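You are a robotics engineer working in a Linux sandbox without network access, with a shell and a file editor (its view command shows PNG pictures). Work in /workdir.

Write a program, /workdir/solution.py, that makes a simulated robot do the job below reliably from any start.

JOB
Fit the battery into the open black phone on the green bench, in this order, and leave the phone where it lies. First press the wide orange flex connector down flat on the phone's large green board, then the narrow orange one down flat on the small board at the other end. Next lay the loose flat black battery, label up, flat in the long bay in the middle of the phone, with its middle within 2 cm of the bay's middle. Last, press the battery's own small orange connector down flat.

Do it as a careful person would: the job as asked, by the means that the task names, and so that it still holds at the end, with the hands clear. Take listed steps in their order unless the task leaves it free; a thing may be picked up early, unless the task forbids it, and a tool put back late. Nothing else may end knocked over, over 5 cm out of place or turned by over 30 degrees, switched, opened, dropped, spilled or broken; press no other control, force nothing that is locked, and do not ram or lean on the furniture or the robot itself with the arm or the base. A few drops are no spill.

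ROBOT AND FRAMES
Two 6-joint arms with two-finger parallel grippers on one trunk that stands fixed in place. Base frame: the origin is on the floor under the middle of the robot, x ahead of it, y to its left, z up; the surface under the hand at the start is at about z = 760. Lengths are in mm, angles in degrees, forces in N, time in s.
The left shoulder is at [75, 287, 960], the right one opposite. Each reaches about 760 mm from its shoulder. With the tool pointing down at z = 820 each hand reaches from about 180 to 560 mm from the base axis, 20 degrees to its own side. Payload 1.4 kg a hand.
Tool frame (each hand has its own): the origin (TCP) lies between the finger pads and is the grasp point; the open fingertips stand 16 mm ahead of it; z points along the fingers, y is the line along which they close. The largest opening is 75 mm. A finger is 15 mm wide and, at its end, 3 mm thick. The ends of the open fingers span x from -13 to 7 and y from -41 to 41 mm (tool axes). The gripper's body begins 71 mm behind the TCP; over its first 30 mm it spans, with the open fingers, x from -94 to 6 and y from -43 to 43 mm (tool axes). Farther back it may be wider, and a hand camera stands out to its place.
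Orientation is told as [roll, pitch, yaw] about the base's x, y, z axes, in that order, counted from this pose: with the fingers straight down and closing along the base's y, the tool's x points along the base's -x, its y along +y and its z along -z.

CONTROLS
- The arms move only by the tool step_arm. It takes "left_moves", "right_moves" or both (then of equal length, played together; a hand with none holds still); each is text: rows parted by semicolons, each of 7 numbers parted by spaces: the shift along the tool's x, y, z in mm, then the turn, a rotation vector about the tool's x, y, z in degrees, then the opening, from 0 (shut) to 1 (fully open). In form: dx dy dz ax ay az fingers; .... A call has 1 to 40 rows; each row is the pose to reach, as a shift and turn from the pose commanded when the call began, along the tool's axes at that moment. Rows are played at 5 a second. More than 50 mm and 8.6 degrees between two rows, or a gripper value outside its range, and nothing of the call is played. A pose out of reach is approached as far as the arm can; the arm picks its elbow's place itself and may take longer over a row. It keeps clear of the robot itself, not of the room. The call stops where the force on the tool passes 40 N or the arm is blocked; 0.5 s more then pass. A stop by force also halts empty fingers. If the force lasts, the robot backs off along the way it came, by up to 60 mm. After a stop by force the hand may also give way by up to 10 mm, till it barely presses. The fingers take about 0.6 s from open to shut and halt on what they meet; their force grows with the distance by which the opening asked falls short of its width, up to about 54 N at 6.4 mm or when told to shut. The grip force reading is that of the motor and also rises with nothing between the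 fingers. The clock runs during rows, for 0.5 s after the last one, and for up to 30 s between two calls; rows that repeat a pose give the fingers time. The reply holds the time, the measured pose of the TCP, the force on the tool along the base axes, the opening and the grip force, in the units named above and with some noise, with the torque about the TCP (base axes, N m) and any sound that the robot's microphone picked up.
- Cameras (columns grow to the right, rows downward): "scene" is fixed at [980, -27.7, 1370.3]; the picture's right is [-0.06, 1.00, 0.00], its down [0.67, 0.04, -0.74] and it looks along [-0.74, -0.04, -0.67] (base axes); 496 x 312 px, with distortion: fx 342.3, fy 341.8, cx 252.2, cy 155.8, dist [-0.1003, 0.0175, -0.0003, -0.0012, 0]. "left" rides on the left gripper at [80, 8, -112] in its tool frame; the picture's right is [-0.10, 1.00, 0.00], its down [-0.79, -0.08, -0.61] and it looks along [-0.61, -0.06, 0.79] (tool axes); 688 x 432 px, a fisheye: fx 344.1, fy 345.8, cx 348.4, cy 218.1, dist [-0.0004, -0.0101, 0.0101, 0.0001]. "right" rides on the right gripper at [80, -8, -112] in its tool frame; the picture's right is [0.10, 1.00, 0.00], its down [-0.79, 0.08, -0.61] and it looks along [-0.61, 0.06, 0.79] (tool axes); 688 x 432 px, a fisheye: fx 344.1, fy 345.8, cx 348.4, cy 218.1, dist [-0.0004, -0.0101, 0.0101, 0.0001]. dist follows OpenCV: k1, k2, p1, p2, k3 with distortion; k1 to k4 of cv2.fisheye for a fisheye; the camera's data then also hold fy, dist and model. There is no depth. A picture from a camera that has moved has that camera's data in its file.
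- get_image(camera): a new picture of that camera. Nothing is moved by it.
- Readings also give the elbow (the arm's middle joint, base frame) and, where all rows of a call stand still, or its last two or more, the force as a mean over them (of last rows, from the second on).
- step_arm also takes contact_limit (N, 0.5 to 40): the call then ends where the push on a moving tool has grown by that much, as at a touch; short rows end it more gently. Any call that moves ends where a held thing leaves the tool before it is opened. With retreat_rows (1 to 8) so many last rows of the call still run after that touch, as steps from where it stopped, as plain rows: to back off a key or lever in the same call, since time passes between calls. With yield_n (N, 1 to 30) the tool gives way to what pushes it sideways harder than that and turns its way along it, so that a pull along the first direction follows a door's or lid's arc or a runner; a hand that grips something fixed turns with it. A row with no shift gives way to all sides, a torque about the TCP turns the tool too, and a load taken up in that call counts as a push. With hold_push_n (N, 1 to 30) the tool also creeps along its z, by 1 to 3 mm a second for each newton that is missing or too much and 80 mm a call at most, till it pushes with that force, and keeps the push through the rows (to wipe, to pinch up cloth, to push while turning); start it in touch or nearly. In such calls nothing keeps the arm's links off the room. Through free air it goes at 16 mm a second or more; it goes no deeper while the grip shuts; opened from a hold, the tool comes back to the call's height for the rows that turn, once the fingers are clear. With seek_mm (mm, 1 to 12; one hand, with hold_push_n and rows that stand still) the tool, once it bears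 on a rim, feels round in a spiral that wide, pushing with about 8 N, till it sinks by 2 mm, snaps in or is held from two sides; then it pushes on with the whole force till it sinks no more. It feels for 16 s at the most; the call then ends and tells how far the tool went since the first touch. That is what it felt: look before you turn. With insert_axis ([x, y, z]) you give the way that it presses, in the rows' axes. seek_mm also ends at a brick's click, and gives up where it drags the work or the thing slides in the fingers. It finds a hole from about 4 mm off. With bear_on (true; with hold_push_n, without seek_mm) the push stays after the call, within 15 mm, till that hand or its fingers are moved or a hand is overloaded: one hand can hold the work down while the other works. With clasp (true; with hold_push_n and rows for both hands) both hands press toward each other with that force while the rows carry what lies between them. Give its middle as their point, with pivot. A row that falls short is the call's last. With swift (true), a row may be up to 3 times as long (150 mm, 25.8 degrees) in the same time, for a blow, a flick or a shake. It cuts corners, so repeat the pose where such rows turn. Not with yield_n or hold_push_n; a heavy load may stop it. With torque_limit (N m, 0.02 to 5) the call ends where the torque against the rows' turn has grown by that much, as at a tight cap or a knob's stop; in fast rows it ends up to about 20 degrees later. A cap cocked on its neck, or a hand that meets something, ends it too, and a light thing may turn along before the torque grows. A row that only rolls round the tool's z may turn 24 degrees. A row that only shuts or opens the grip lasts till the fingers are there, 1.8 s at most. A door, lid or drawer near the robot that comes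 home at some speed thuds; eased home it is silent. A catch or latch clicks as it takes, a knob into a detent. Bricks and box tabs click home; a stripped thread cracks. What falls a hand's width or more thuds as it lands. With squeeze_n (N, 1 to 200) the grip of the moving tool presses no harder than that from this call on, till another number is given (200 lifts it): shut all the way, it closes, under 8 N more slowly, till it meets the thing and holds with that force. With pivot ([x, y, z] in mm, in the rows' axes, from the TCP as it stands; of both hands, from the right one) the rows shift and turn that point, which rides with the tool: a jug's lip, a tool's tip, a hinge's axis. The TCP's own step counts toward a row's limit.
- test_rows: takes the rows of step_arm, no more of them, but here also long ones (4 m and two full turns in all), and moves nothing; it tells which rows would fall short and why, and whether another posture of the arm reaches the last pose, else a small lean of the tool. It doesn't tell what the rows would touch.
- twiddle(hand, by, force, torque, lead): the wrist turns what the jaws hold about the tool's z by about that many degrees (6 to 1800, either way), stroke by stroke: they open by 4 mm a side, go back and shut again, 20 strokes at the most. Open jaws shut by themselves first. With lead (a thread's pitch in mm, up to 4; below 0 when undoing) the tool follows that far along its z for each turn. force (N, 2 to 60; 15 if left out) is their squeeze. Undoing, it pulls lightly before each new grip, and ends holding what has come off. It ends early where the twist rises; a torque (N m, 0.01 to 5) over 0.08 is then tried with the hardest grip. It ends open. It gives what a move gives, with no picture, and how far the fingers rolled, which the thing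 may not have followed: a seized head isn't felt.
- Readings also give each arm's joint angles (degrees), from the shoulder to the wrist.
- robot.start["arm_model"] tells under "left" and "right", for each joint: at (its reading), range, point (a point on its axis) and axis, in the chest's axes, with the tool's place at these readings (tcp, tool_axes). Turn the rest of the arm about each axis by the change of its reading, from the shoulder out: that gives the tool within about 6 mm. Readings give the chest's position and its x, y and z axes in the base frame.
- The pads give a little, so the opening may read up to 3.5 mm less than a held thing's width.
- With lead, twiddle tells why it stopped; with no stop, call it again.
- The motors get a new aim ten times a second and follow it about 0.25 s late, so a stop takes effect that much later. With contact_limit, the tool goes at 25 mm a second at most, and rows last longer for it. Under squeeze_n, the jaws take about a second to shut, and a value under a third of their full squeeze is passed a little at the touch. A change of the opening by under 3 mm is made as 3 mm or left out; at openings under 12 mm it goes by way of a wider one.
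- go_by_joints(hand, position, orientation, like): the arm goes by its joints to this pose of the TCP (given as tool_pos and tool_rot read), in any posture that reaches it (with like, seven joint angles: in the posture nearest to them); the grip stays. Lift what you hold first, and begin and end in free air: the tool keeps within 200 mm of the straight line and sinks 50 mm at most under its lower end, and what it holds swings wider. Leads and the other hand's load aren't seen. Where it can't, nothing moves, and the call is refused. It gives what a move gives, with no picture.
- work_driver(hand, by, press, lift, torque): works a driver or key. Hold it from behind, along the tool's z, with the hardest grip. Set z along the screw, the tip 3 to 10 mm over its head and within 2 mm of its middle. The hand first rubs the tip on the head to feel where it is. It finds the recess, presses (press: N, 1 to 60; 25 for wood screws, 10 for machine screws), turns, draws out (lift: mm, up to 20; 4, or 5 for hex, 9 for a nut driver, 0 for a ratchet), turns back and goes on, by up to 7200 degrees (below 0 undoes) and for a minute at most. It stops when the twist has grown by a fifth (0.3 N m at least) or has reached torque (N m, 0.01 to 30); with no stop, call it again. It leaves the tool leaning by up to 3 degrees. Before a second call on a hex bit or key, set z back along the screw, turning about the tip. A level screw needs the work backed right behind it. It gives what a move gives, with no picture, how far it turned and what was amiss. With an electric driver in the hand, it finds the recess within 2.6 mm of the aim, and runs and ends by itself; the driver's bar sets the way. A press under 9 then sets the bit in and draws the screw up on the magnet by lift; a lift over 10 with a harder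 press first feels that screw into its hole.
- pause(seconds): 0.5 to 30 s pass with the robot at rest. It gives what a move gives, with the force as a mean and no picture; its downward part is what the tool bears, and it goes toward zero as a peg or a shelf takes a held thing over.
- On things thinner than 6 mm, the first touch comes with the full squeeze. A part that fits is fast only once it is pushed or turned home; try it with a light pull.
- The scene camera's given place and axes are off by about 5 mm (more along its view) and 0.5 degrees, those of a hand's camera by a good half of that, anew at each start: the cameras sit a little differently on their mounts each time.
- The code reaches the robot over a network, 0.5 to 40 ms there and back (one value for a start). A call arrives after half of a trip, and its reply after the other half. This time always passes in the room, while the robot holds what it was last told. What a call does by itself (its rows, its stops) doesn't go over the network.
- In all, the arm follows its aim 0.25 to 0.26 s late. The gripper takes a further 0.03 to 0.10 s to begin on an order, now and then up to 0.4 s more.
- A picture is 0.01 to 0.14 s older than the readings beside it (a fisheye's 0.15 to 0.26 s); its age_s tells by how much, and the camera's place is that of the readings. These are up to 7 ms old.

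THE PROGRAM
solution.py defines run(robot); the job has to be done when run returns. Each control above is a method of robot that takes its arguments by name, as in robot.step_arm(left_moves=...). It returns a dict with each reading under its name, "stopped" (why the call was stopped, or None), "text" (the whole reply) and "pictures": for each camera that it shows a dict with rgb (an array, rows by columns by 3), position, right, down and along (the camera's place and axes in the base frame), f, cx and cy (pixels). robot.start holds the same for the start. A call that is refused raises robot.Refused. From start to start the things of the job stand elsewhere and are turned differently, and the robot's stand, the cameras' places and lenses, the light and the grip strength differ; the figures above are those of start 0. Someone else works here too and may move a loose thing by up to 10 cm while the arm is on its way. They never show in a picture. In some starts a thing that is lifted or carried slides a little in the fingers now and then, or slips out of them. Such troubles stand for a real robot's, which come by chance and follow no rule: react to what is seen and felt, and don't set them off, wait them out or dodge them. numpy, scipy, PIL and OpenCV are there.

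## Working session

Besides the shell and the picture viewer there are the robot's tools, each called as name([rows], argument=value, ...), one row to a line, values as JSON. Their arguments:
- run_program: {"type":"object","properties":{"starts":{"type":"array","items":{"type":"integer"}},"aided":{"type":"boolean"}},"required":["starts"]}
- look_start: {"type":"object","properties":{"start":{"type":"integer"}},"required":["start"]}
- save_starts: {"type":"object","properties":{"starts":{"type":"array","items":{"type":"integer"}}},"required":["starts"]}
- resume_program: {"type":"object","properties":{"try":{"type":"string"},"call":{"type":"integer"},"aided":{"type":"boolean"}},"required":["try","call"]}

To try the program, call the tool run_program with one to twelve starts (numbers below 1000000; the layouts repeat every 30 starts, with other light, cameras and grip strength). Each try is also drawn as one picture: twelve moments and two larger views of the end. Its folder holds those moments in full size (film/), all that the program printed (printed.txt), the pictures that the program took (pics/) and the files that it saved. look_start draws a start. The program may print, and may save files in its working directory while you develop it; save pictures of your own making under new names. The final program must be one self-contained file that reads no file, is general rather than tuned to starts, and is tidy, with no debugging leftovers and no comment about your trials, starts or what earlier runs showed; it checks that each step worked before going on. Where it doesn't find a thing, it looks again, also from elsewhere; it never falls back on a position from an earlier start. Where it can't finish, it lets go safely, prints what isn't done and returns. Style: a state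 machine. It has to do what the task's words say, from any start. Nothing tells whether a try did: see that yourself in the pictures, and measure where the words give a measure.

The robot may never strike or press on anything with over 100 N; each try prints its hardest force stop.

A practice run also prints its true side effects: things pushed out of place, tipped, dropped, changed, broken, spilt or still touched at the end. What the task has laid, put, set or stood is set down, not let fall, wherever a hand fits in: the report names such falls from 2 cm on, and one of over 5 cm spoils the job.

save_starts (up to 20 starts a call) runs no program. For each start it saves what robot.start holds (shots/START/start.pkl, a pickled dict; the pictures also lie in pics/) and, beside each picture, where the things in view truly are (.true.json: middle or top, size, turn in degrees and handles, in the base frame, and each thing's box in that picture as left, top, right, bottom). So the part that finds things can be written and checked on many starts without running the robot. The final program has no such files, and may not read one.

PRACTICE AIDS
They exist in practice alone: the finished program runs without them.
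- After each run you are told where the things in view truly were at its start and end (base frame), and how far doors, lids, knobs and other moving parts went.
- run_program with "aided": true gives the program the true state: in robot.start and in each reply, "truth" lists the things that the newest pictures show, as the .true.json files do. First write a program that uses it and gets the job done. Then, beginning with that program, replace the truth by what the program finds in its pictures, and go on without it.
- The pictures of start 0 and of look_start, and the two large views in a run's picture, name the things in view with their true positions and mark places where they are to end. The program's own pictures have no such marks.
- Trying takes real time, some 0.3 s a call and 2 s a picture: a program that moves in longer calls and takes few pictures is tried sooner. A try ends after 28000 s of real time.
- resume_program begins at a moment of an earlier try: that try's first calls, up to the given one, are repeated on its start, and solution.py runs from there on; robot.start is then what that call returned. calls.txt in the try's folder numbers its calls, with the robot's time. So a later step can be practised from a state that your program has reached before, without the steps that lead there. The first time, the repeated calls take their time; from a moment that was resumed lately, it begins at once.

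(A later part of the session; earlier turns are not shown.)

View /workdir/dev/scenes0.png

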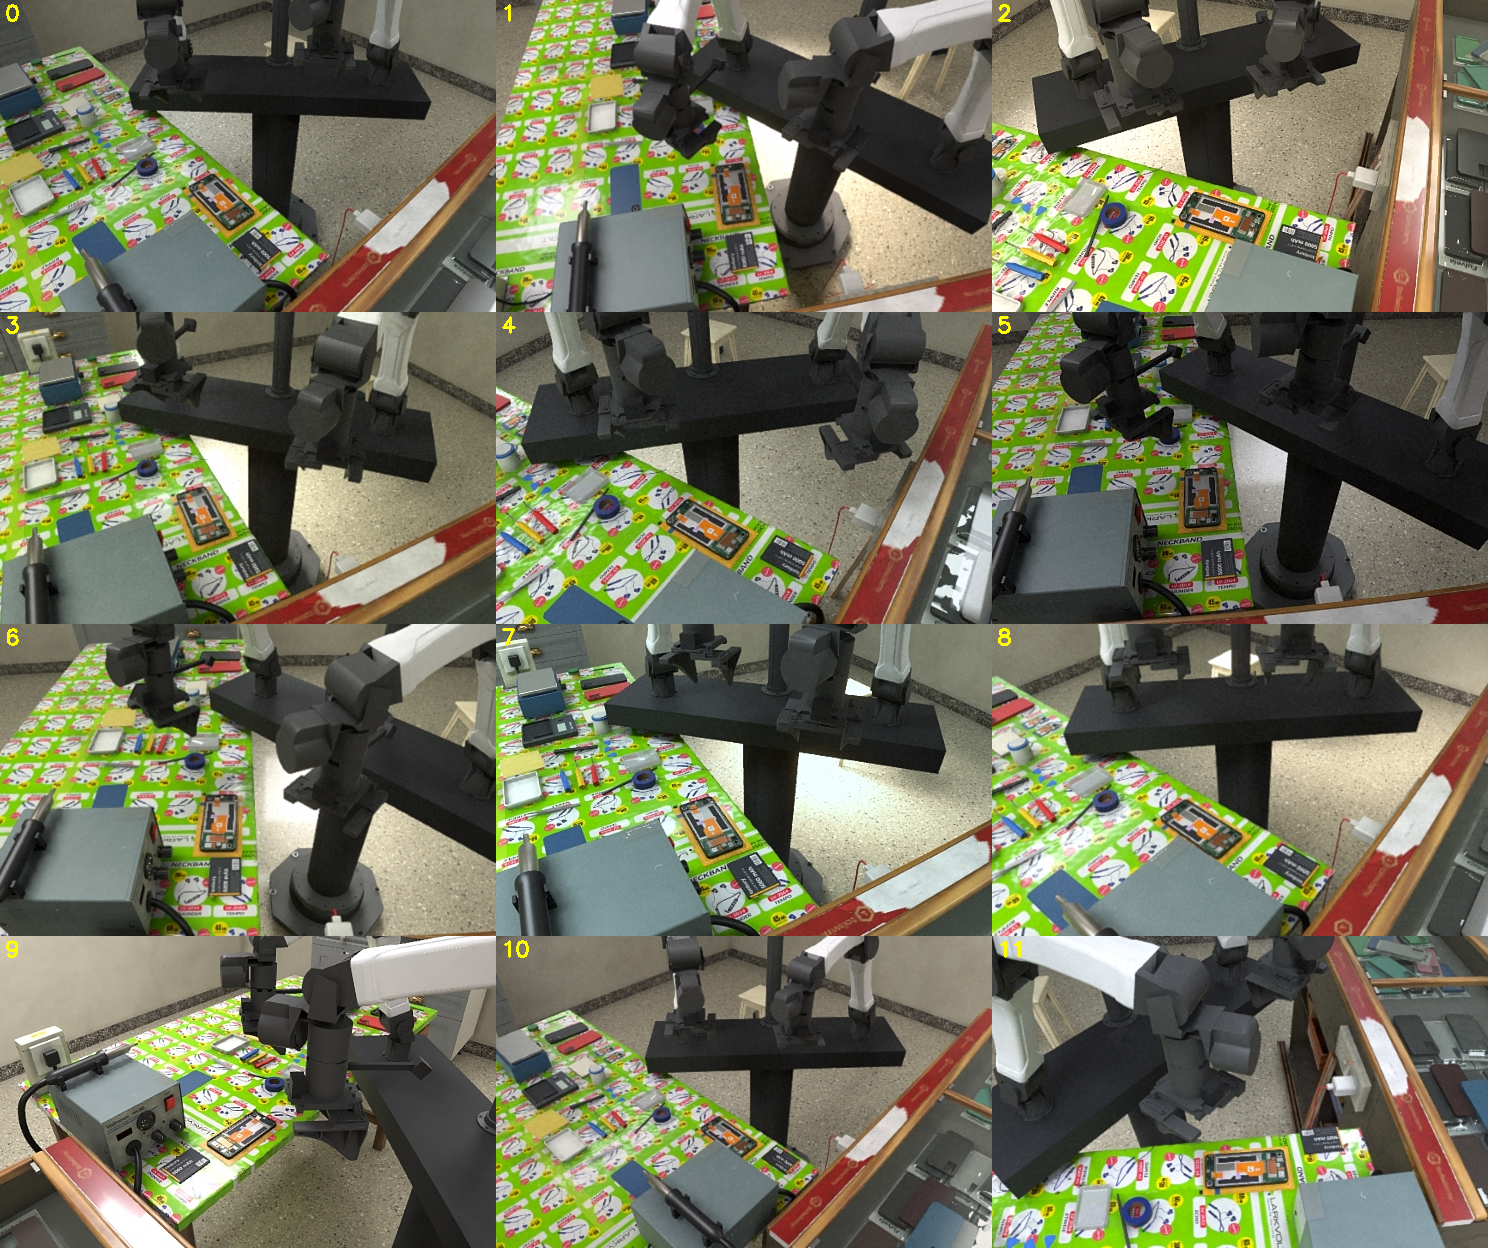

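View /workdir/dev/a.png

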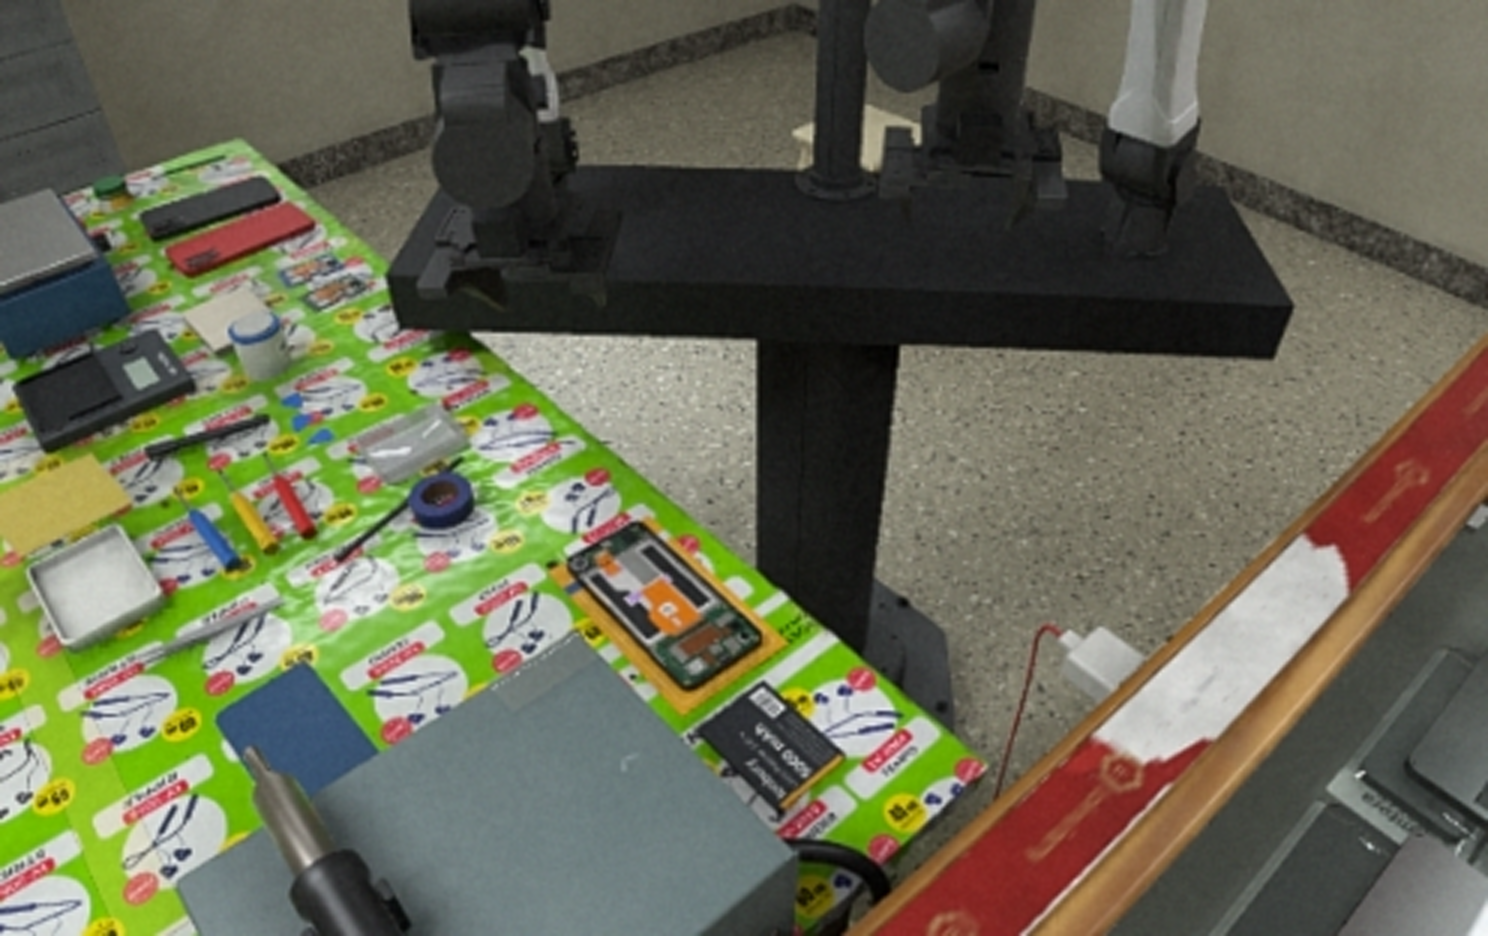

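View /workdir/dev/b.png

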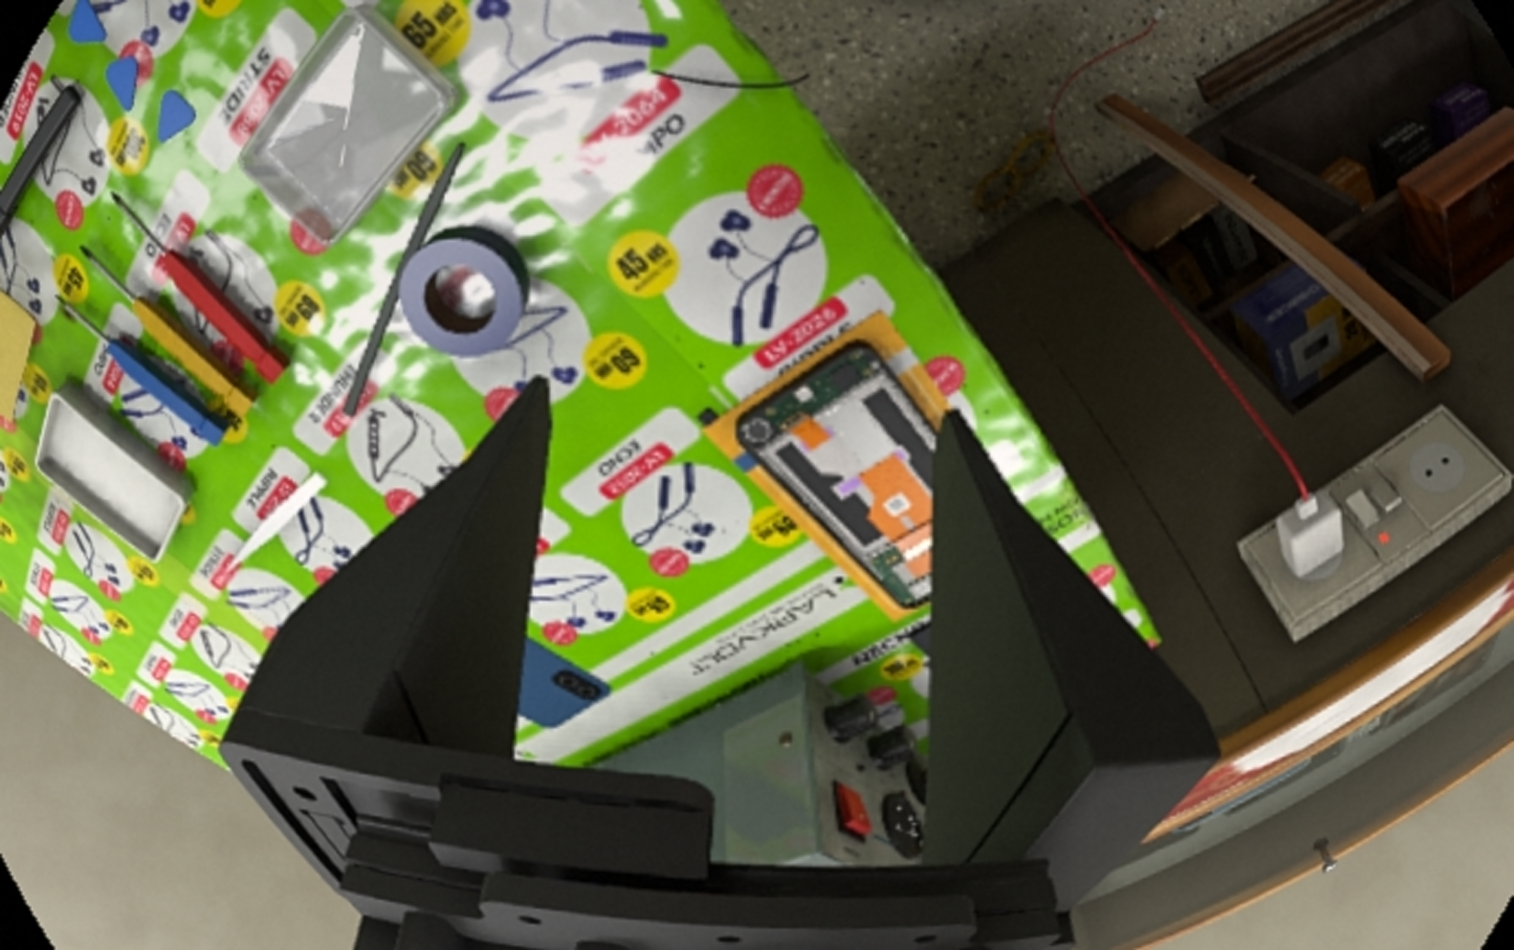

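View /workdir/dev/scenes1.png

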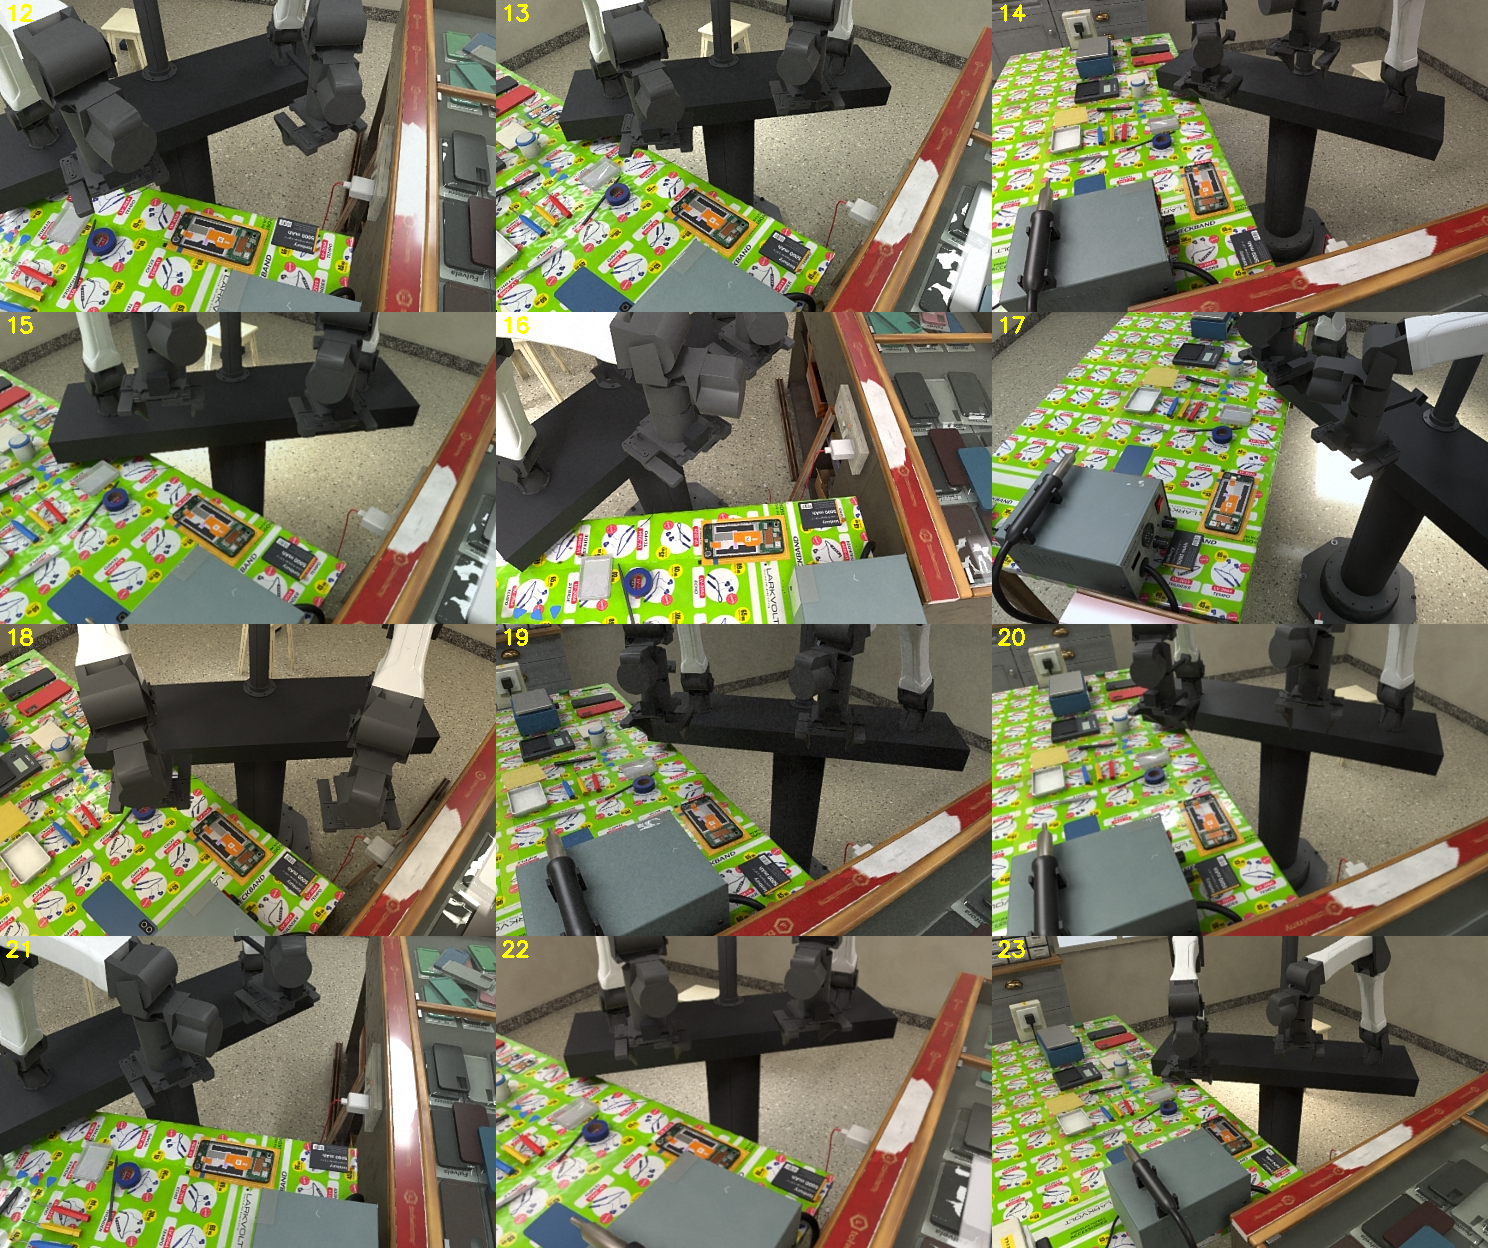

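View /workdir/dev/scenes2.png

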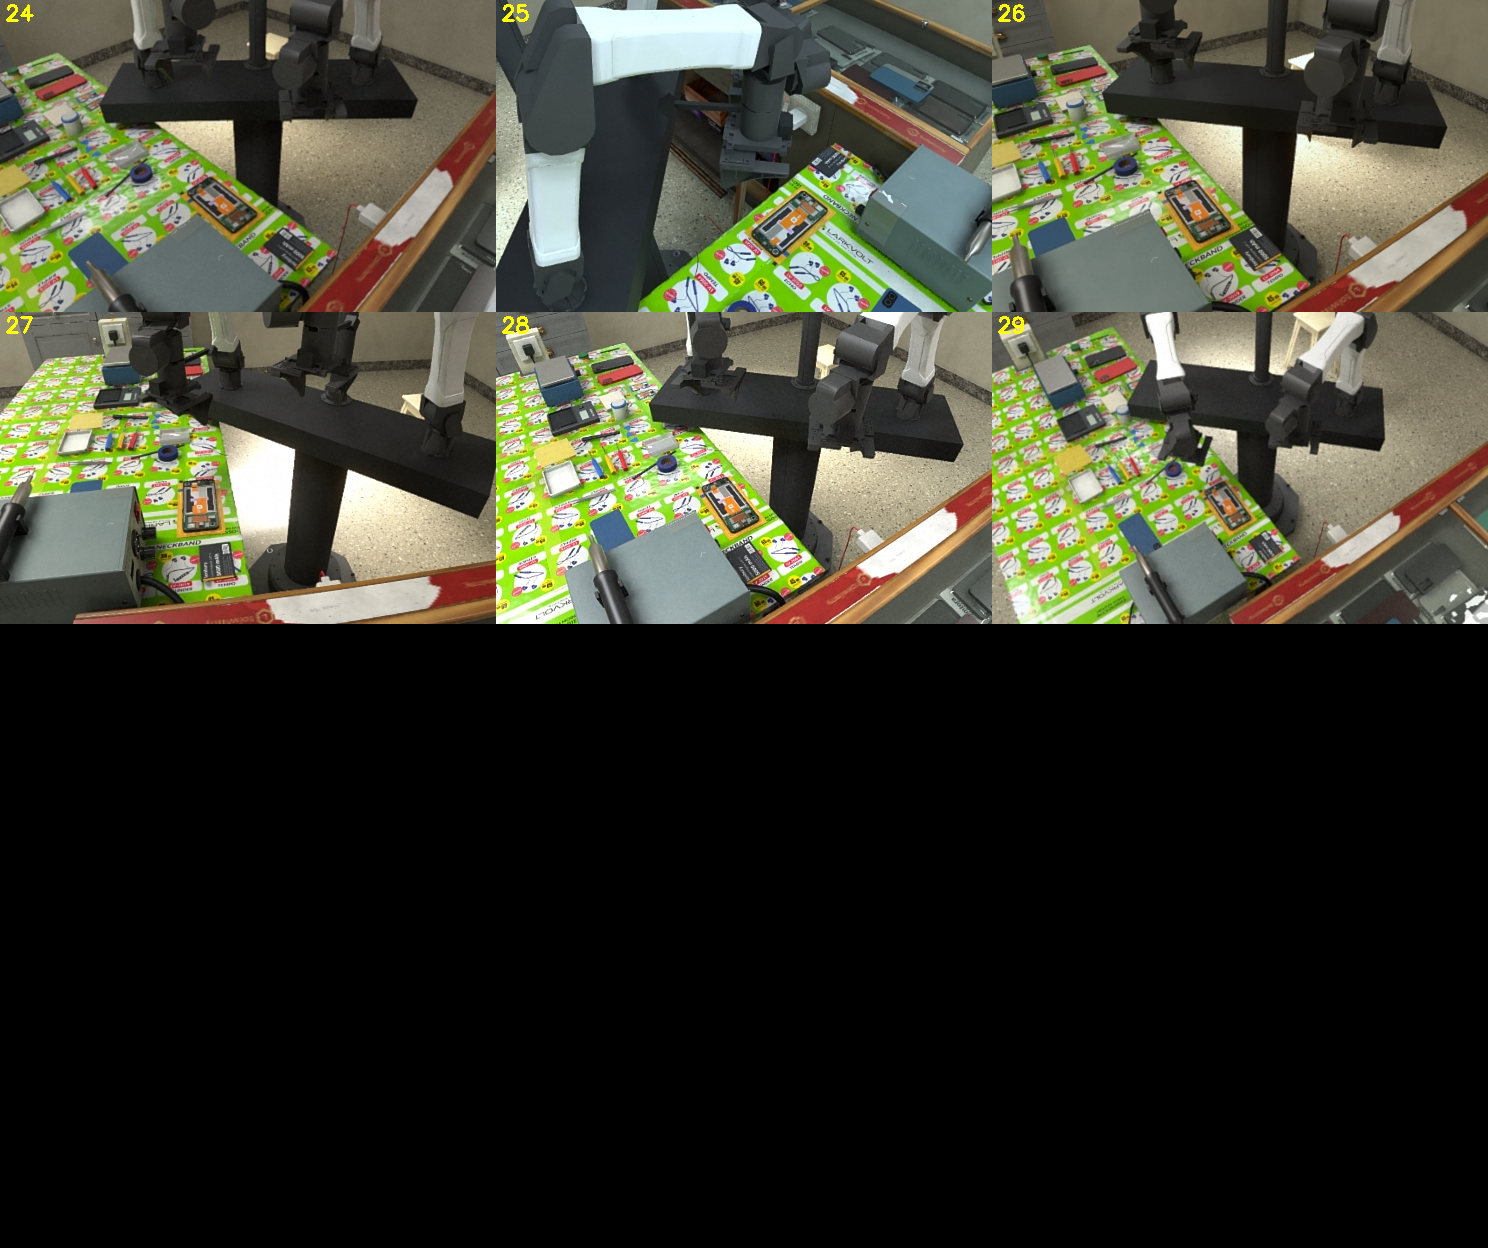

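```bash
cd /workdir; cat > dev/list2.py <<'E'
import json,pickle,numpy as np
acc={}
for s in range(30):
    T={}
    for c in ['scene','right','left']:
        for t in json.load(open(f'shots/{s}/pics/000_{c}.true.json'))['things']:
            T.setdefault(t['name'],t)
    p=T['open black phone'];b=T['phone battery']
    a=np.radians(44.0); R=np.array([[np.cos(a),-np.sin(a),0],[np.sin(a),np.cos(a),0],[0,0,1]])
    o=np.array(p['centre']); o[2]=760
    for n,t in T.items():
        for key in ['centre','pivot']:
            if key in t:
                oo=o if n!='battery connector' else np.array(b['centre'][:2]+[760])
                acc.setdefault((n,key),[]).append((np.array(t[key])-oo)@R)
        if 'handles' in t:
            oo=o if n!='battery connector' else np.array(b['centre'][:2]+[760])
            acc.setdefault((n,'h'),[]).append((np.array(t['handles'][0])-oo)@R)
    print(s,np.round((np.array(b['centre'])-o)@R),T.get('battery connector'))
for k,v in acc.items():
    v=np.array(v); print(k,len(v),np.round(v.mean(0),1),np.round(v.std(0),1))
E
python3 dev/list2.py
```

```text
0 [150. -19.   2.] None
1 [151.  -4.   2.] {'name': 'battery connector', 'centre': [528.0, 23.0, 769.0], 'handles': [[530.0, 25.0, 773.0]], 'moves': 'turns', 'axis': [0.71, -0.71, 0.0], 'pivot': [508.0, 36.0, 762.0], 'now': 55.0, 'shut_open': [0.0, 100.0]}
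2 [161.  -4.   2.] None
3 [157.  47.   2.] None
4 [167.  33.   2.] None
5 [158.  27.   2.] {'name': 'battery connector', 'centre': [512.0, 51.0, 769.0], 'handles': [[513.0, 52.0, 773.0]], 'moves': 'turns', 'axis': [0.71, -0.71, 0.0], 'pivot': [492.0, 64.0, 762.0], 'now': 55.0, 'shut_open': [0.0, 100.0]}
6 [140.  18.   2.] {'name': 'battery connector', 'centre': [575.0, 31.0, 769.0], 'handles': [[577.0, 32.0, 773.0]], 'moves': 'turns', 'axis': [0.71, -0.71, 0.0], 'pivot': [556.0, 44.0, 762.0], 'now': 55.0, 'shut_open': [0.0, 100.0]}
7 [148.  18.   2.] None
8 [192.  39.   2.] None
9 [152. -21.   2.] None
10 [163.  37.   2.] None
11 [167.  57.   2.] None
12 [147.  53.   2.] {'name': 'battery connector', 'centre': [521.0, 97.0, 769.0], 'handles': [[522.0, 98.0, 773.0]], 'moves': 'turns', 'axis': [0.71, -0.71, 0.0], 'pivot': [501.0, 110.0, 762.0], 'now': 55.0, 'shut_open': [0.0, 100.0]}
13 [174.  26.   2.] None
14 [199.  50.   2.] None
15 [164.  28.   2.] None
16 [168.  45.   2.] None
17 [140. -62.   2.] None
18 [151.  43.   2.] {'name': 'battery connector', 'centre': [496.0, 58.0, 769.0], 'handles': [[498.0, 59.0, 773.0]], 'moves': 'turns', 'axis': [0.71, -0.71, 0.0], 'pivot': [477.0, 71.0, 762.0], 'now': 55.0, 'shut_open': [0.0, 100.0]}
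19 [188.  13.   2.] None
20 [147. -35.   2.] None
21 [200.  47.   2.] None
22 [209.  33.   2.] None
23 [154.  39.   2.] {'name': 'battery connector', 'centre': [536.0, 21.0, 769.0], 'handles': [[537.0, 23.0, 773.0]], 'moves': 'turns', 'axis': [0.71, -0.71, 0.0], 'pivot': [516.0, 34.0, 762.0], 'now': 55.0, 'shut_open': [0.0, 100.0]}
24 [184.  19.   2.] None
25 [197.  53.   2.] None
26 [143.  48.   2.] None
27 [164.  24.   2.] None
28 [159. -44.   2.] None
29 [177.  17.   2.] None
('wide flex connector', 'centre') 30 [36.8 -1.2 10. ] [0.5 0.5 0. ]
('wide flex connector', 'pivot') 30 [30.7 -0.4  7. ] [0.3 0.3 0. ]
('wide flex connector', 'h') 30 [39.4 -1.4 12. ] [0.4 0.5 0. ]
('narrow flex connector', 'centre') 29 [-65.4  -9.5  10. ] [0.4 0.5 0. ]
('narrow flex connector', 'pivot') 29 [-59.7   0.2   7. ] [0.3 0.5 0. ]
('narrow flex connector', 'h') 29 [-67.5  -9.9  11. ] [0.3 0.3 0. ]
('phone battery', 'centre') 30 [165.6  20.9   2. ] [19.1 30.4  0. ]
('open black phone', 'centre') 30 [0. 0. 6.] [0. 0. 0.]
('antenna lead', 'centre') 29 [-201.2   60.4    1. ] [0.5 0.5 0. ]
('charging board', 'centre') 30 [-71.3   6.3   7. ] [0.3 0.3 0. ]
('insulating tape roll', 'centre') 30 [-208.6  -77.1    8. ] [0.5 0.5 0. ]
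('screw tray', 'centre') 25 [-294.9  -61.4    9. ] [0.4 0.3 0. ]
('pry stick', 'centre') 29 [-231.2 -104.8    2. ] [0.4 0.3 0. ]
('packed screen guard', 'centre') 30 [ 3.1 -0.2  1. ] [0.3 0.3 0. ]
('main board', 'centre') 29 [55.9 -0.1  8. ] [0.5 0.4 0. ]
('cross-head precision screwdriver', 'centre') 12 [-313.4 -177.     7. ] [0.4 0.3 0. ]
('opening pick', 'centre') 7 [-368.9 -122.9    1. ] [0.3 0.3 0. ]
('station power switch', 'centre') 20 [ 110.5 -107.2   99. ] [0.3 0.4 0. ]
('station power switch', 'pivot') 20 [ 110.6 -109.1   99. ] [0.5 0.5 0. ]
('station power switch', 'h') 20 [ 110.4 -102.9  107. ] [0.3 0.4 0. ]
('star precision screwdriver', 'centre') 7 [-316.6 -213.3    7. ] [0.5 0.5 0. ]
('battery connector', 'centre') 6 [ 48.1 -22.1   9. ] [0.3 0.4 0. ]
('battery connector', 'pivot') 6 [43.   0.9  2. ] [0.5 0.5 0. ]
('battery connector', 'h') 6 [ 50.1 -22.2  13. ] [0.3 0.5 0. ]
('front camera module', 'centre') 20 [-90.  -42.6   2. ] [0.3 0.4 0. ]
('air dial', 'centre') 12 [108.2 -98.9  40. ] [0.4 0.3 0. ]
('air dial', 'pivot') 12 [ 108.7 -111.9   40. ] [0.2 0.2 0. ]
('air dial', 'h') 12 [108.2 -93.2  40. ] [0.3 0.5 0. ]
('back cover', 'centre') 3 [ -46.9 -268.9    1. ] [0. 0. 0.]
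('USB plug', 'centre') 23 [227.4 223.5 -15. ] [0.5 0.4 0. ]
('phone charger', 'centre') 19 [271.3 222.9 -15. ] [0.5 0.4 0. ]
('charger socket switch', 'centre') 15 [285.1 276.8 -21. ] [0.4 0.3 0. ]
('charger socket switch', 'pivot') 15 [286.9 276.7 -21. ] [0.5 0.4 0. ]
('charger socket switch', 'h') 15 [284.3 276.9 -11. ] [0.4 0.4 0. ]
('spare socket switch', 'centre') 11 [285.4 298.8 -21. ] [0.5 0.4 0. ]
('spare socket switch', 'pivot') 11 [287.3 298.6 -21. ] [0.6 0.3 0. ]
('spare socket switch', 'h') 11 [281.  298.8 -13. ] [0.5 0.3 0. ]
('heat dial', 'centre') 2 [157.7 -98.   40. ] [0.4 0.3 0. ]
('heat dial', 'pivot') 2 [ 158.2 -111.1   40. ] [0. 0. 0.]
('heat dial', 'h') 2 [157.6 -92.4  40. ] [0.4 0.3 0. ]
```

```bash
cd /workdir; cat > dev/kin.py <<'E'
import numpy as np, pickle, json
from scipy.spatial.transform import Rotation as Rot
from scipy.optimize import least_squares
R0=np.diag([-1.,1,-1])
def rot(rpy): return Rot.from_euler('xyz',rpy,degrees=True).as_matrix()@R0
class Kin:
    def __init__(s,m,chest=(0,0,960)):
        s.m=m; s.c=np.array(chest,float); s.idx=[0,1,3,4,5,6]
    def fk(s,q):
        m=s.m; R=np.eye(3); t=np.zeros(3)
        for i in s.idx:
            a=np.array(m['axis'][i]);p=np.array(m['point'][i])
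            Ri=Rot.from_rotvec(a*np.radians(q[i]-m['at'][i])).as_matrix()
            t=t+R@(p-Ri@p); R=R@Ri
        return R@np.array(m['tcp'])+t+s.c, R@np.array(m['tool_axes']).T
    def ik(s,p,R,q0=None):
        q0=np.array(s.m['at'] if q0 is None else q0,float); rg=np.array(s.m['range'])[s.idx]
        def f(x):
            q=q0.copy();q[s.idx]=x; pp,RR=s.fk(q)
            return np.r_[pp-p,Rot.from_matrix(RR@R.T).as_rotvec()*300]
        r=least_squares(f,np.clip(q0[s.idx],rg[:,0]+.1,rg[:,1]-.1),bounds=(rg[:,0],rg[:,1]))
        q=q0.copy();q[s.idx]=r.x
        return q,np.linalg.norm(r.fun)
def truth(s):
    T={}
    for c in ['scene','right','left']:
        for t in json.load(open(f'/workdir/shots/{s}/pics/000_{c}.true.json'))['things']: T.setdefault(t['name'],t)
    return T
if __name__=='__main__':
    st=pickle.load(open('shots/0/start.pkl','rb'))
    K={h:Kin(st['arm_model'][h]) for h in ['left','right']}
    for s in range(30):
        T=truth(s); b=np.array(T['phone battery']['centre']); p=np.array(T['open black phone']['centre'])
        u=np.array([.707,.707,0]); out=[]
        for h,yaw in [('right',45),('left',45),('left',-135)]:
            o=[]
            for tgt in [b+[0,0,14],p-10*u+[0,0,20],p+42*u+[0,0,18]]:
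                ok=None
                for th in range(0,60,5):
                    q,e=K[h].ik(tgt,rot([0,-th if yaw>0 else th,yaw]))
                    if e<1 and q[3]>30: ok=th;break
                o.append(ok)
            out.append(o)
        print(s,b,out)
E
python3 dev/kin.py
cat > dev/base.py <<'E'
import numpy as np, cv2, pickle, time
from scipy.spatial.transform import Rotation as Rot
R0=np.diag([-1.,1,-1])
def rot(rpy): return Rot.from_euler('xyz',rpy,degrees=True).as_matrix()@R0
def rpy(R): return Rot.from_matrix(R@R0).as_euler('xyz',degrees=True)
class Arm:
    def __init__(s,robot,h):
        s.r=robot;s.h=h;s.last=robot.start;s.g=s.last[h+'_grip_width']/75;s.cp,s.cR=s.pose()
    def pose(s): return np.array(s.last[s.h+'_tool_pos']),rot(s.last[s.h+'_tool_rot'])
    def go(s,p,R,g=None,step=25,hold=0,**kw):
        g=s.g if g is None else g
        d=s.cR.T@(np.array(p)-s.cp); w=Rot.from_matrix(s.cR.T@R).as_rotvec(degrees=True)
        n=int(max(1,np.ceil(np.linalg.norm(d)/step),np.ceil(np.linalg.norm(w)/6)))
        rows=[np.r_[d*k/n,w*k/n,g] for k in range(1,n+1)]; rows+= [rows[-1]]*hold
        s.last=s.r.step_arm(**{s.h+'_moves':';'.join(' '.join('%.3f'%x for x in r) for r in rows)},**kw)
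        s.cp,s.cR,s.g=np.array(p,float),R,g
        q,Q=s.pose()
        print('go',np.round(p,1),np.round(rpy(R),1),'err',np.round(q-p,1),np.round(Rot.from_matrix(Q@R.T).as_rotvec(degrees=True),1),'F',s.last[s.h+'_ft_force'],'w',s.last[s.h+'_grip_width'],s.last['stopped'],list(s.last['pictures']))
        return s.last
LOG=[]
def snap(robot,cam,tag):
    t=time.time();r=robot.get_image(camera=cam)
    LOG.append((tag,cam,r)); pickle.dump(LOG,open('log.pkl','wb'))
    return r
def things(r): return {t['name']:t for t in r['truth']}
E
cat dev/base.py > solution.py; cat >> solution.py <<'E'
def run(robot):
    print(type(robot.start['truth']), str(robot.start['truth'])[:300])
    T=things(robot.start); ph=np.array(T['open black phone']['centre']); b=np.array(T['phone battery']['centre'])
    u=np.array([.719,.695,0]); z=np.array([0,0,1.])
    A=Arm(robot,'right')
    r=A.go(ph+20*u+130*z,rot([0,0,44]),1); print(r['text']); print(r.keys())
    r=snap(robot,'right','a'); print(r['text']); print(r.keys())
    A.go(ph+40*u+80*z,rot([0,0,44]),1,hold=2); snap(robot,'right','b')
    A.go(ph+40*u+35*z,rot([0,0,44]),1,hold=2); snap(robot,'right','c'); snap(robot,'scene','c');snap(robot,'left','c')
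    A.go(ph-10*u+35*z,rot([0,0,44]),1,hold=2); snap(robot,'right','d')
    A.go(ph-10*u+35*z,rot([0,0,44]),0,hold=4); snap(robot,'right','e');snap(robot,'left','e')
    A.go(ph-10*u+60*z,rot([0,-30,44]),1,hold=2); snap(robot,'right','f');snap(robot,'left','f')
    A.go(b+60*z,rot([0,-30,44]),1,hold=2); snap(robot,'right','g'); snap(robot,'scene','g');snap(robot,'left','g')
E
```

```text
0 [594. -41. 762.] [[30, 0, 0], [None, None, None], [None, None, None]]
1 [478.   6. 762.] [[10, 0, 0], [0, 0, 0], [0, 0, 0]]
2 [592. -22. 762.] [[30, 0, 0], [None, None, None], [None, None, None]]
3 [482.  82. 762.] [[25, 0, 0], [0, 0, 0], [0, 0, 0]]
4 [499.  79. 762.] [[25, 0, 0], [0, 0, 0], [0, 0, 0]]
5 [462.  33. 762.] [[10, 0, 0], [0, 0, 0], [0, 0, 0]]
6 [525.  14. 762.] [[20, 0, 0], [40, None, None], [25, None, None]]
7 [531.  91. 762.] [[35, 0, 10], [5, 0, 0], [0, 0, 0]]
8 [513.  31. 762.] [[20, 0, 0], [10, None, None], [0, None, None]]
9 [597. -41. 762.] [[30, 0, 0], [None, None, None], [None, None, None]]
10 [528. -27. 762.] [[15, 0, 0], [None, None, None], [None, None, None]]
11 [518.  61. 762.] [[25, 0, 0], [5, None, None], [0, None, None]]
12 [471.  79. 762.] [[20, 0, 0], [0, 0, 0], [0, 0, 0]]
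13 [544.  43. 762.] [[30, 0, 0], [30, None, None], [15, None, None]]
14 [581. 113. 762.] [[45, 0, 10], [30, None, None], [10, None, None]]
15 [465.  38. 762.] [[15, 0, 0], [0, 0, 0], [0, 0, 0]]
16 [528.  53. 762.] [[25, 0, 0], [15, None, None], [0, None, None]]
17 [617. -78. 762.] [[30, 0, 0], [None, None, None], [None, None, None]]
18 [446.  40. 762.] [[10, 0, 0], [0, 0, 0], [0, 0, 0]]
19 [563. -27. 762.] [[25, 0, 0], [None, None, None], [None, None, None]]
20 [603.  16. 762.] [[40, 0, 10], [None, None, None], [None, None, None]]
21 [548. 148. 762.] [[45, 0, 10], [5, 0, 0], [0, 0, 0]]
22 [564.   2. 762.] [[25, 0, 0], [None, None, None], [None, None, None]]
23 [486.   4. 762.] [[10, 0, 0], [5, None, None], [0, None, None]]
24 [557.  45. 762.] [[30, 0, 0], [45, None, None], [30, None, None]]
25 [543.  79. 762.] [[35, 0, 0], [15, None, None], [0, None, None]]
26 [507.  38. 762.] [[20, 0, 0], [5, None, None], [0, None, None]]
27 [538.  35. 762.] [[25, 0, 0], [30, None, None], [15, None, None]]
28 [547. -52. 762.] [[20, 0, 0], [None, None, None], [None, None, None]]
29 [552. 110. 762.] [[40, 0, 10], [15, 0, 0], [0, 0, 0]]
```

run_program(starts=[1], aided=true)

```text
start 1: the program ran to its end; ended at 13 s after 20 calls; force stops 0; side effects: none; picture: runs/003_start1/film.png
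truly, at the start (base frame, mm): wide flex connector middle [394.0, -71.0, 770.0], turned to 24.1 degrees (shut 0.0, open 100.0); narrow flex connector middle [326.0, -148.0, 770.0], turned to 22.0 degrees (shut 0.0, open 100.0); phone battery middle [478.0, 6.0, 762.0], turned -135.0 degrees; open black phone middle [367.0, -96.0, 766.0], turned -136.0 degrees; battery connector middle [528.0, 23.0, 769.0], turned to 55.0 degrees (shut 0.0, open 100.0); front camera module middle [332.0, -189.0, 762.0], turned -135.0 degrees; charging board middle [311.0, -141.0, 767.0], turned -136.0 degrees; packed screen guard middle [369.0, -94.0, 761.0], turned -136.0 degrees; insulating tape roll middle [270.0, -296.0, 768.0], turned -135.0 degrees; station power switch middle [521.0, -96.0, 859.0], turned to -11.0 degrees (shut -11.0, open 11.0); main board middle [407.0, -57.0, 768.0], turned -138.0 degrees; pry stick middle [273.0, -332.0, 762.0], turned -29.0 degrees; air dial middle [513.0, -92.0, 800.0], turned to 135.0 degrees (shut 0.0, open 270.0); antenna lead middle [180.0, -192.0, 761.0]; screw tray middle [197.0, -345.0, 769.0], turned -135.0 degrees; back cover middle [520.0, -322.0, 761.0], turned -132.0 degrees
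truly, at the end (base frame, mm): wide flex connector middle [394.0, -71.0, 770.0], turned to 24.1 degrees (shut 0.0, open 100.0); narrow flex connector middle [326.0, -148.0, 770.0], turned to 22.0 degrees (shut 0.0, open 100.0); phone battery middle [478.0, 6.0, 762.0], turned -135.0 degrees; open black phone middle [367.0, -96.0, 766.0], turned -136.0 degrees; battery connector middle [528.0, 23.0, 769.0], turned to 55.0 degrees (shut 0.0, open 100.0); heat dial middle [548.0, -57.0, 800.0], turned to 135.0 degrees (shut 0.0, open 270.0); air dial middle [513.0, -92.0, 800.0], turned to 135.0 degrees (shut 0.0, open 270.0); main board middle [407.0, -57.0, 768.0], turned -138.0 degrees; station power switch middle [521.0, -96.0, 859.0], turned to -11.0 degrees (shut -11.0, open 11.0); packed screen guard middle [369.0, -94.0, 761.0], turned -136.0 degrees; hot air station middle [653.0, -141.0, 844.0], turned -135.0 degrees; charging board middle [311.0, -141.0, 767.0], turned -136.0 degrees; air hose middle [705.0, -14.0, 693.0]; USB plug middle [375.0, 223.0, 745.0], turned -47.0 degrees; phone charger middle [407.0, 253.0, 745.0], turned -47.0 degrees; hot air wand middle [695.0, -187.0, 922.0], turned -135.0 degrees
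truly, parts that move: wide flex connector turns from 0 (shut) to 100 (open) degrees: 24.1 at the start, 24.1 to 24.1 on the way, 24.1 at the end; narrow flex connector turns from 0 (shut) to 100 (open) degrees: 22 at the start, 22 to 22 on the way, 22 at the end; battery connector turns from 0 (shut) to 100 (open) degrees: 55 at the start, 55 to 55 on the way, 55 at the end; station power switch turns from -11 (shut) to 11 (open) degrees: -11 at the start, -11 to -11 on the way, -11 at the end; air dial turns from 0 (shut) to 270 (open) degrees: 135 at the start, 135 to 135 on the way, 135 at the end; heat dial turns from 0 (shut) to 270 (open) degrees: 135 at the start, 135 to 135 on the way, 135 at the end
<class 'list'> [{'name': 'wide flex connector', 'centre': [394.0, -71.0, 770.0], 'handles': [[396.0, -70.0, 772.0]], 'moves': 'turns', 'axis': [0.69, -0.72, 0.0], 'pivot': [389.0, -75.0, 767.0], 'now': 24.1, 'shut_open': [0.0, 100.0]}, {'name': 'narrow flex connector', 'centre': [326.0, -148.0, 770.0], 'handles': 
go [381.4 -82.1 896. ] [ 0.  0. 44.] err [-0.6 -1.   1.6] [ 0.3 -0.5 -0.3] F [-7.5, -5.3, -1.4] w 75.0 None []
clock: 2.1
left_tool_pos: [262.8, 76.7, 976.0]
left_tool_rot: [0.8, 0.2, 0.2]
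left_ft_force: [0.2, -0.2, -0.3]
left_torque: [-0.02, 0.0, -0.02]
left_grip_width: 75.0
left_gripper_force: 0.0
left_joint angles: [42.4, 13.9, 0.0, 90.0, 76.9, 90.5, 42.5]
left_elbow: [121.1, 243.8, 1215.9]
right_tool_pos: [380.8, -83.1, 897.6]
right_tool_rot: [-0.1, -0.6, 43.7]
right_ft_force: [-7.5, -5.3, -1.4]
right_torque: [0.09, -0.07, 0.0]
right_grip_width: 75.0
right_gripper_force: 0.0
right_joint angles: [35.0, 36.8, 0.0, 74.5, 68.1, 90.0, -8.6]
right_elbow: [205.9, -198.0, 1171.1]
right joints allow a turn about the tool's z of: [130.0, -20.0]
chest position: [0.0, -0.1, 960.0]
chest axes: [[1.0, 0.0, 0.0], [0.0, 1.0, 0.0], [0.0, 0.0, 1.0]]
dict_keys(['stopped', 'text', 'clock', 'left_tool_pos', 'left_tool_rot', 'left_ft_force', 'left_torque', 'left_grip_width', 'left_gripper_force', 'left_joint angles', 'left_elbow', 'right_tool_pos', 'right_tool_rot', 'right_ft_force', 'right_torque', 'right_grip_width', 'right_gripper_force', 'right_joint angles', 'right_elbow', "right joints allow a turn about the tool's z of", 'chest position', 'chest axes', 'truth', 'pictures'])
taken
dict_keys(['stopped', 'text', 'taken', 'truth', 'pictures'])
go [395.8 -68.2 846. ] [ 0.  0. 44.] err [-1.2 -3.   3.9] [ 0.1 -0.1 -0.2] F [-4.7, -3.9, 0.6] w 75.0 None []
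go [395.8 -68.2 801. ] [ 0.  0. 44.] err [3.7 0.4 6.2] [ 0.4 -0.6 -0.2] F [0.3, -0.1, 0.4] w 75.0 None []
go [ 359.8 -103.   801. ] [ 0.  0. 44.] err [-1.6 -0.2 -2.8] [-0.3  0.5 -0.3] F [3.4, 3.1, -1.5] w 75.0 None []
go [ 359.8 -103.   801. ] [ 0.  0. 44.] err [-1.5 -1.  -3.5] [-0.3  0.4 -0. ] F [1.7, 1.6, -0.5] w 0.0 None []
go [ 359.8 -103.   826. ] [ -0. -30.  44.] err [-0.8 -0.3 -3. ] [-0.4  0.6 -0.3] F [3.0, 2.8, -1.7] w 74.6 None []
go [478.   6. 822.] [ -0. -30.  44.] err [ 1.6 -0.8  5.2] [ 0.7 -0.5  0.1] F [-1.5, -1.5, 0.8] w 74.6 None []
```

```bash
cd /workdir; ls -R runs/003_start1 | head -80; cat runs/003_start1/calls.txt | head -8; grep -h -A12 'hot air station' runs/003_start1/pics/*.true.json 2>/dev/null| head -c 600; python3 -c "
import pickle,cv2,numpy as np,glob
L=pickle.load(open(glob.glob('runs/003_start1/**/log.pkl',recursive=True)[0],'rb'))
for t,c,r in L: print(t,c,r['pictures'][c]['position'],r['pictures'][c]['age_s'])
for t in L[-2][2]['truth']+L[-3][2]['truth']:
  if 'air' in t['name'] or 'dial' in t['name']: print(t)
im=[r['pictures'][c]['rgb'][:,:,::-1] for t,c,r in L if c=='right']
cv2.imwrite('dev/a.png',np.vstack([np.hstack(im[0:2]),np.hstack(im[2:4]),np.hstack(im[4:6])]))
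im=[r['pictures'][c]['rgb'][:,:,::-1] for t,c,r in L if c=='left']+[im[6]]
cv2.imwrite('dev/b.png',np.vstack([np.hstack(im[0:2]),np.hstack(im[3:5])]))
"
```

```text
runs/003_start1:
calls.txt
film
film.png
log.pkl
pics
printed.txt
solution.py

runs/003_start1/film:
00_0s.png
01_0s.png
02_5s.png
03_5s.png
04_5s.png
05_5s.png
06_10s.png
07_10s.png
08_13s.png
09_13s.png
10_13s.png
11_13s.png

runs/003_start1/pics:
000_left.json
000_left.png
000_right.json
000_right.png
000_scene.json
000_scene.png
002_right.json
002_right.png
004_right.json
004_right.png
007_right.json
007_right.png
008_scene.json
008_scene.png
009_left.json
009_left.png
011_right.json
011_right.png
013_right.json
013_right.png
014_left.json
014_left.png
017_right.json
017_right.png
018_left.json
018_left.png
020_right.json
020_right.png
021_scene.json
021_scene.png
022_left.json
022_left.png
1 2.1 s step_arm
2 2.2 s get_image
3 3.7 s step_arm
4 3.7 s get_image
5 5.0 s step_arm
6 5.1 s get_image
7 5.1 s get_image
8 5.1 s get_image
a right [ 328.2 -144.7 1008.5] 0.249
b right [ 343.  -132.6  961.7] 0.259
c right [ 346.4 -129.7  917.8] 0.236
c scene [ 678.6  155.3 1502.4] 0.112
c left [ 181.6   82.8 1087.1] 0.209
d right [ 307.7 -163.4  910.6] 0.23
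e right [ 307.9 -164.4  909.8] 0.238
e left [ 181.6   82.8 1087.1] 0.225
f right [ 275.4 -195.   881.2] 0.233
f left [ 181.6   82.8 1087.1] 0.23
g right [395.5 -88.3 882.1] 0.246
g scene [ 678.6  155.3 1502.4] 0.133
g left [ 181.6   82.8 1087.1] 0.24
{'name': 'heat dial', 'centre': [548.0, -57.0, 800.0], 'handles': [[544.0, -53.0, 800.0]], 'moves': 'turns', 'axis': [0.71, -0.71, 0.0], 'pivot': [558.0, -66.0, 800.0], 'now': 135.0, 'shut_open': [0.0, 270.0]}
{'name': 'air dial', 'centre': [513.0, -92.0, 800.0], 'handles': [[509.0, -88.0, 800.0]], 'moves': 'turns', 'axis': [0.71, -0.71, 0.0], 'pivot': [523.0, -101.0, 800.0], 'now': 135.0, 'shut_open': [0.0, 270.0]}
{'name': 'hot air station', 'centre': [653.0, -141.0, 844.0], 'size': [192.0, 250.0, 169.0], 'yaw': -135.0, 'tilt': 0, 'foot_top_z': [760.0, 929.0]}
{'name': 'air hose', 'centre': [705.0, -14.0, 693.0], 'corners': [[776.0, -106.0, 922.0], [827.0, -51.0, 830.0], [587.0, 72.0, 710.0], [587.0, -7.0, 799.0]], 'top_z': 922.0}
{'name': 'hot air wand', 'centre': [695.0, -187.0, 922.0], 'size': [230.0, 36.0, 36.0], 'yaw': -135.0, 'tilt': 1, 'foot_top_z': [904.0, 940.0]}
{'name': 'heat dial', 'centre': [548.0, -57.0, 800.0], 'handles': [[544.0, -53.0, 800.0]], 'moves': 'turns', 'axis': [0.71, -0.71, 0.0], 'pivot': [558.0, -66.0, 800.0], 'now': 135.0, 'shut_open': [0.0, 270.0]}
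{'name': 'air dial', 'centre': [513.0, -92.0, 800.0], 'handles': [[509.0, -88.0, 800.0]], 'moves': 'turns', 'axis': [0.71, -0.71, 0.0], 'pivot': [523.0, -101.0, 800.0], 'now': 135.0, 'shut_open': [0.0, 270.0]}
{'name': 'hot air station', 'centre': [653.0, -141.0, 844.0], 'size': [192.0, 250.0, 169.0], 'yaw': -135.0, 'tilt': 0, 'foot_top_z': [760.0, 929.0]}
{'name': 'air hose', 'centre': [705.0, -14.0, 693.0], 'corners': [[776.0, -106.0, 922.0], [827.0, -51.0, 830.0], [587.0, 72.0, 710.0], [587.0, -7.0, 799.0]], 'top_z': 922.0}
{'name': 'hot air wand', 'centre': [695.0, -187.0, 922.0], 'size': [230.0, 36.0, 36.0], 'yaw': -135.0, 'tilt': 1, 'foot_top_z': [904.0, 940.0]}
```

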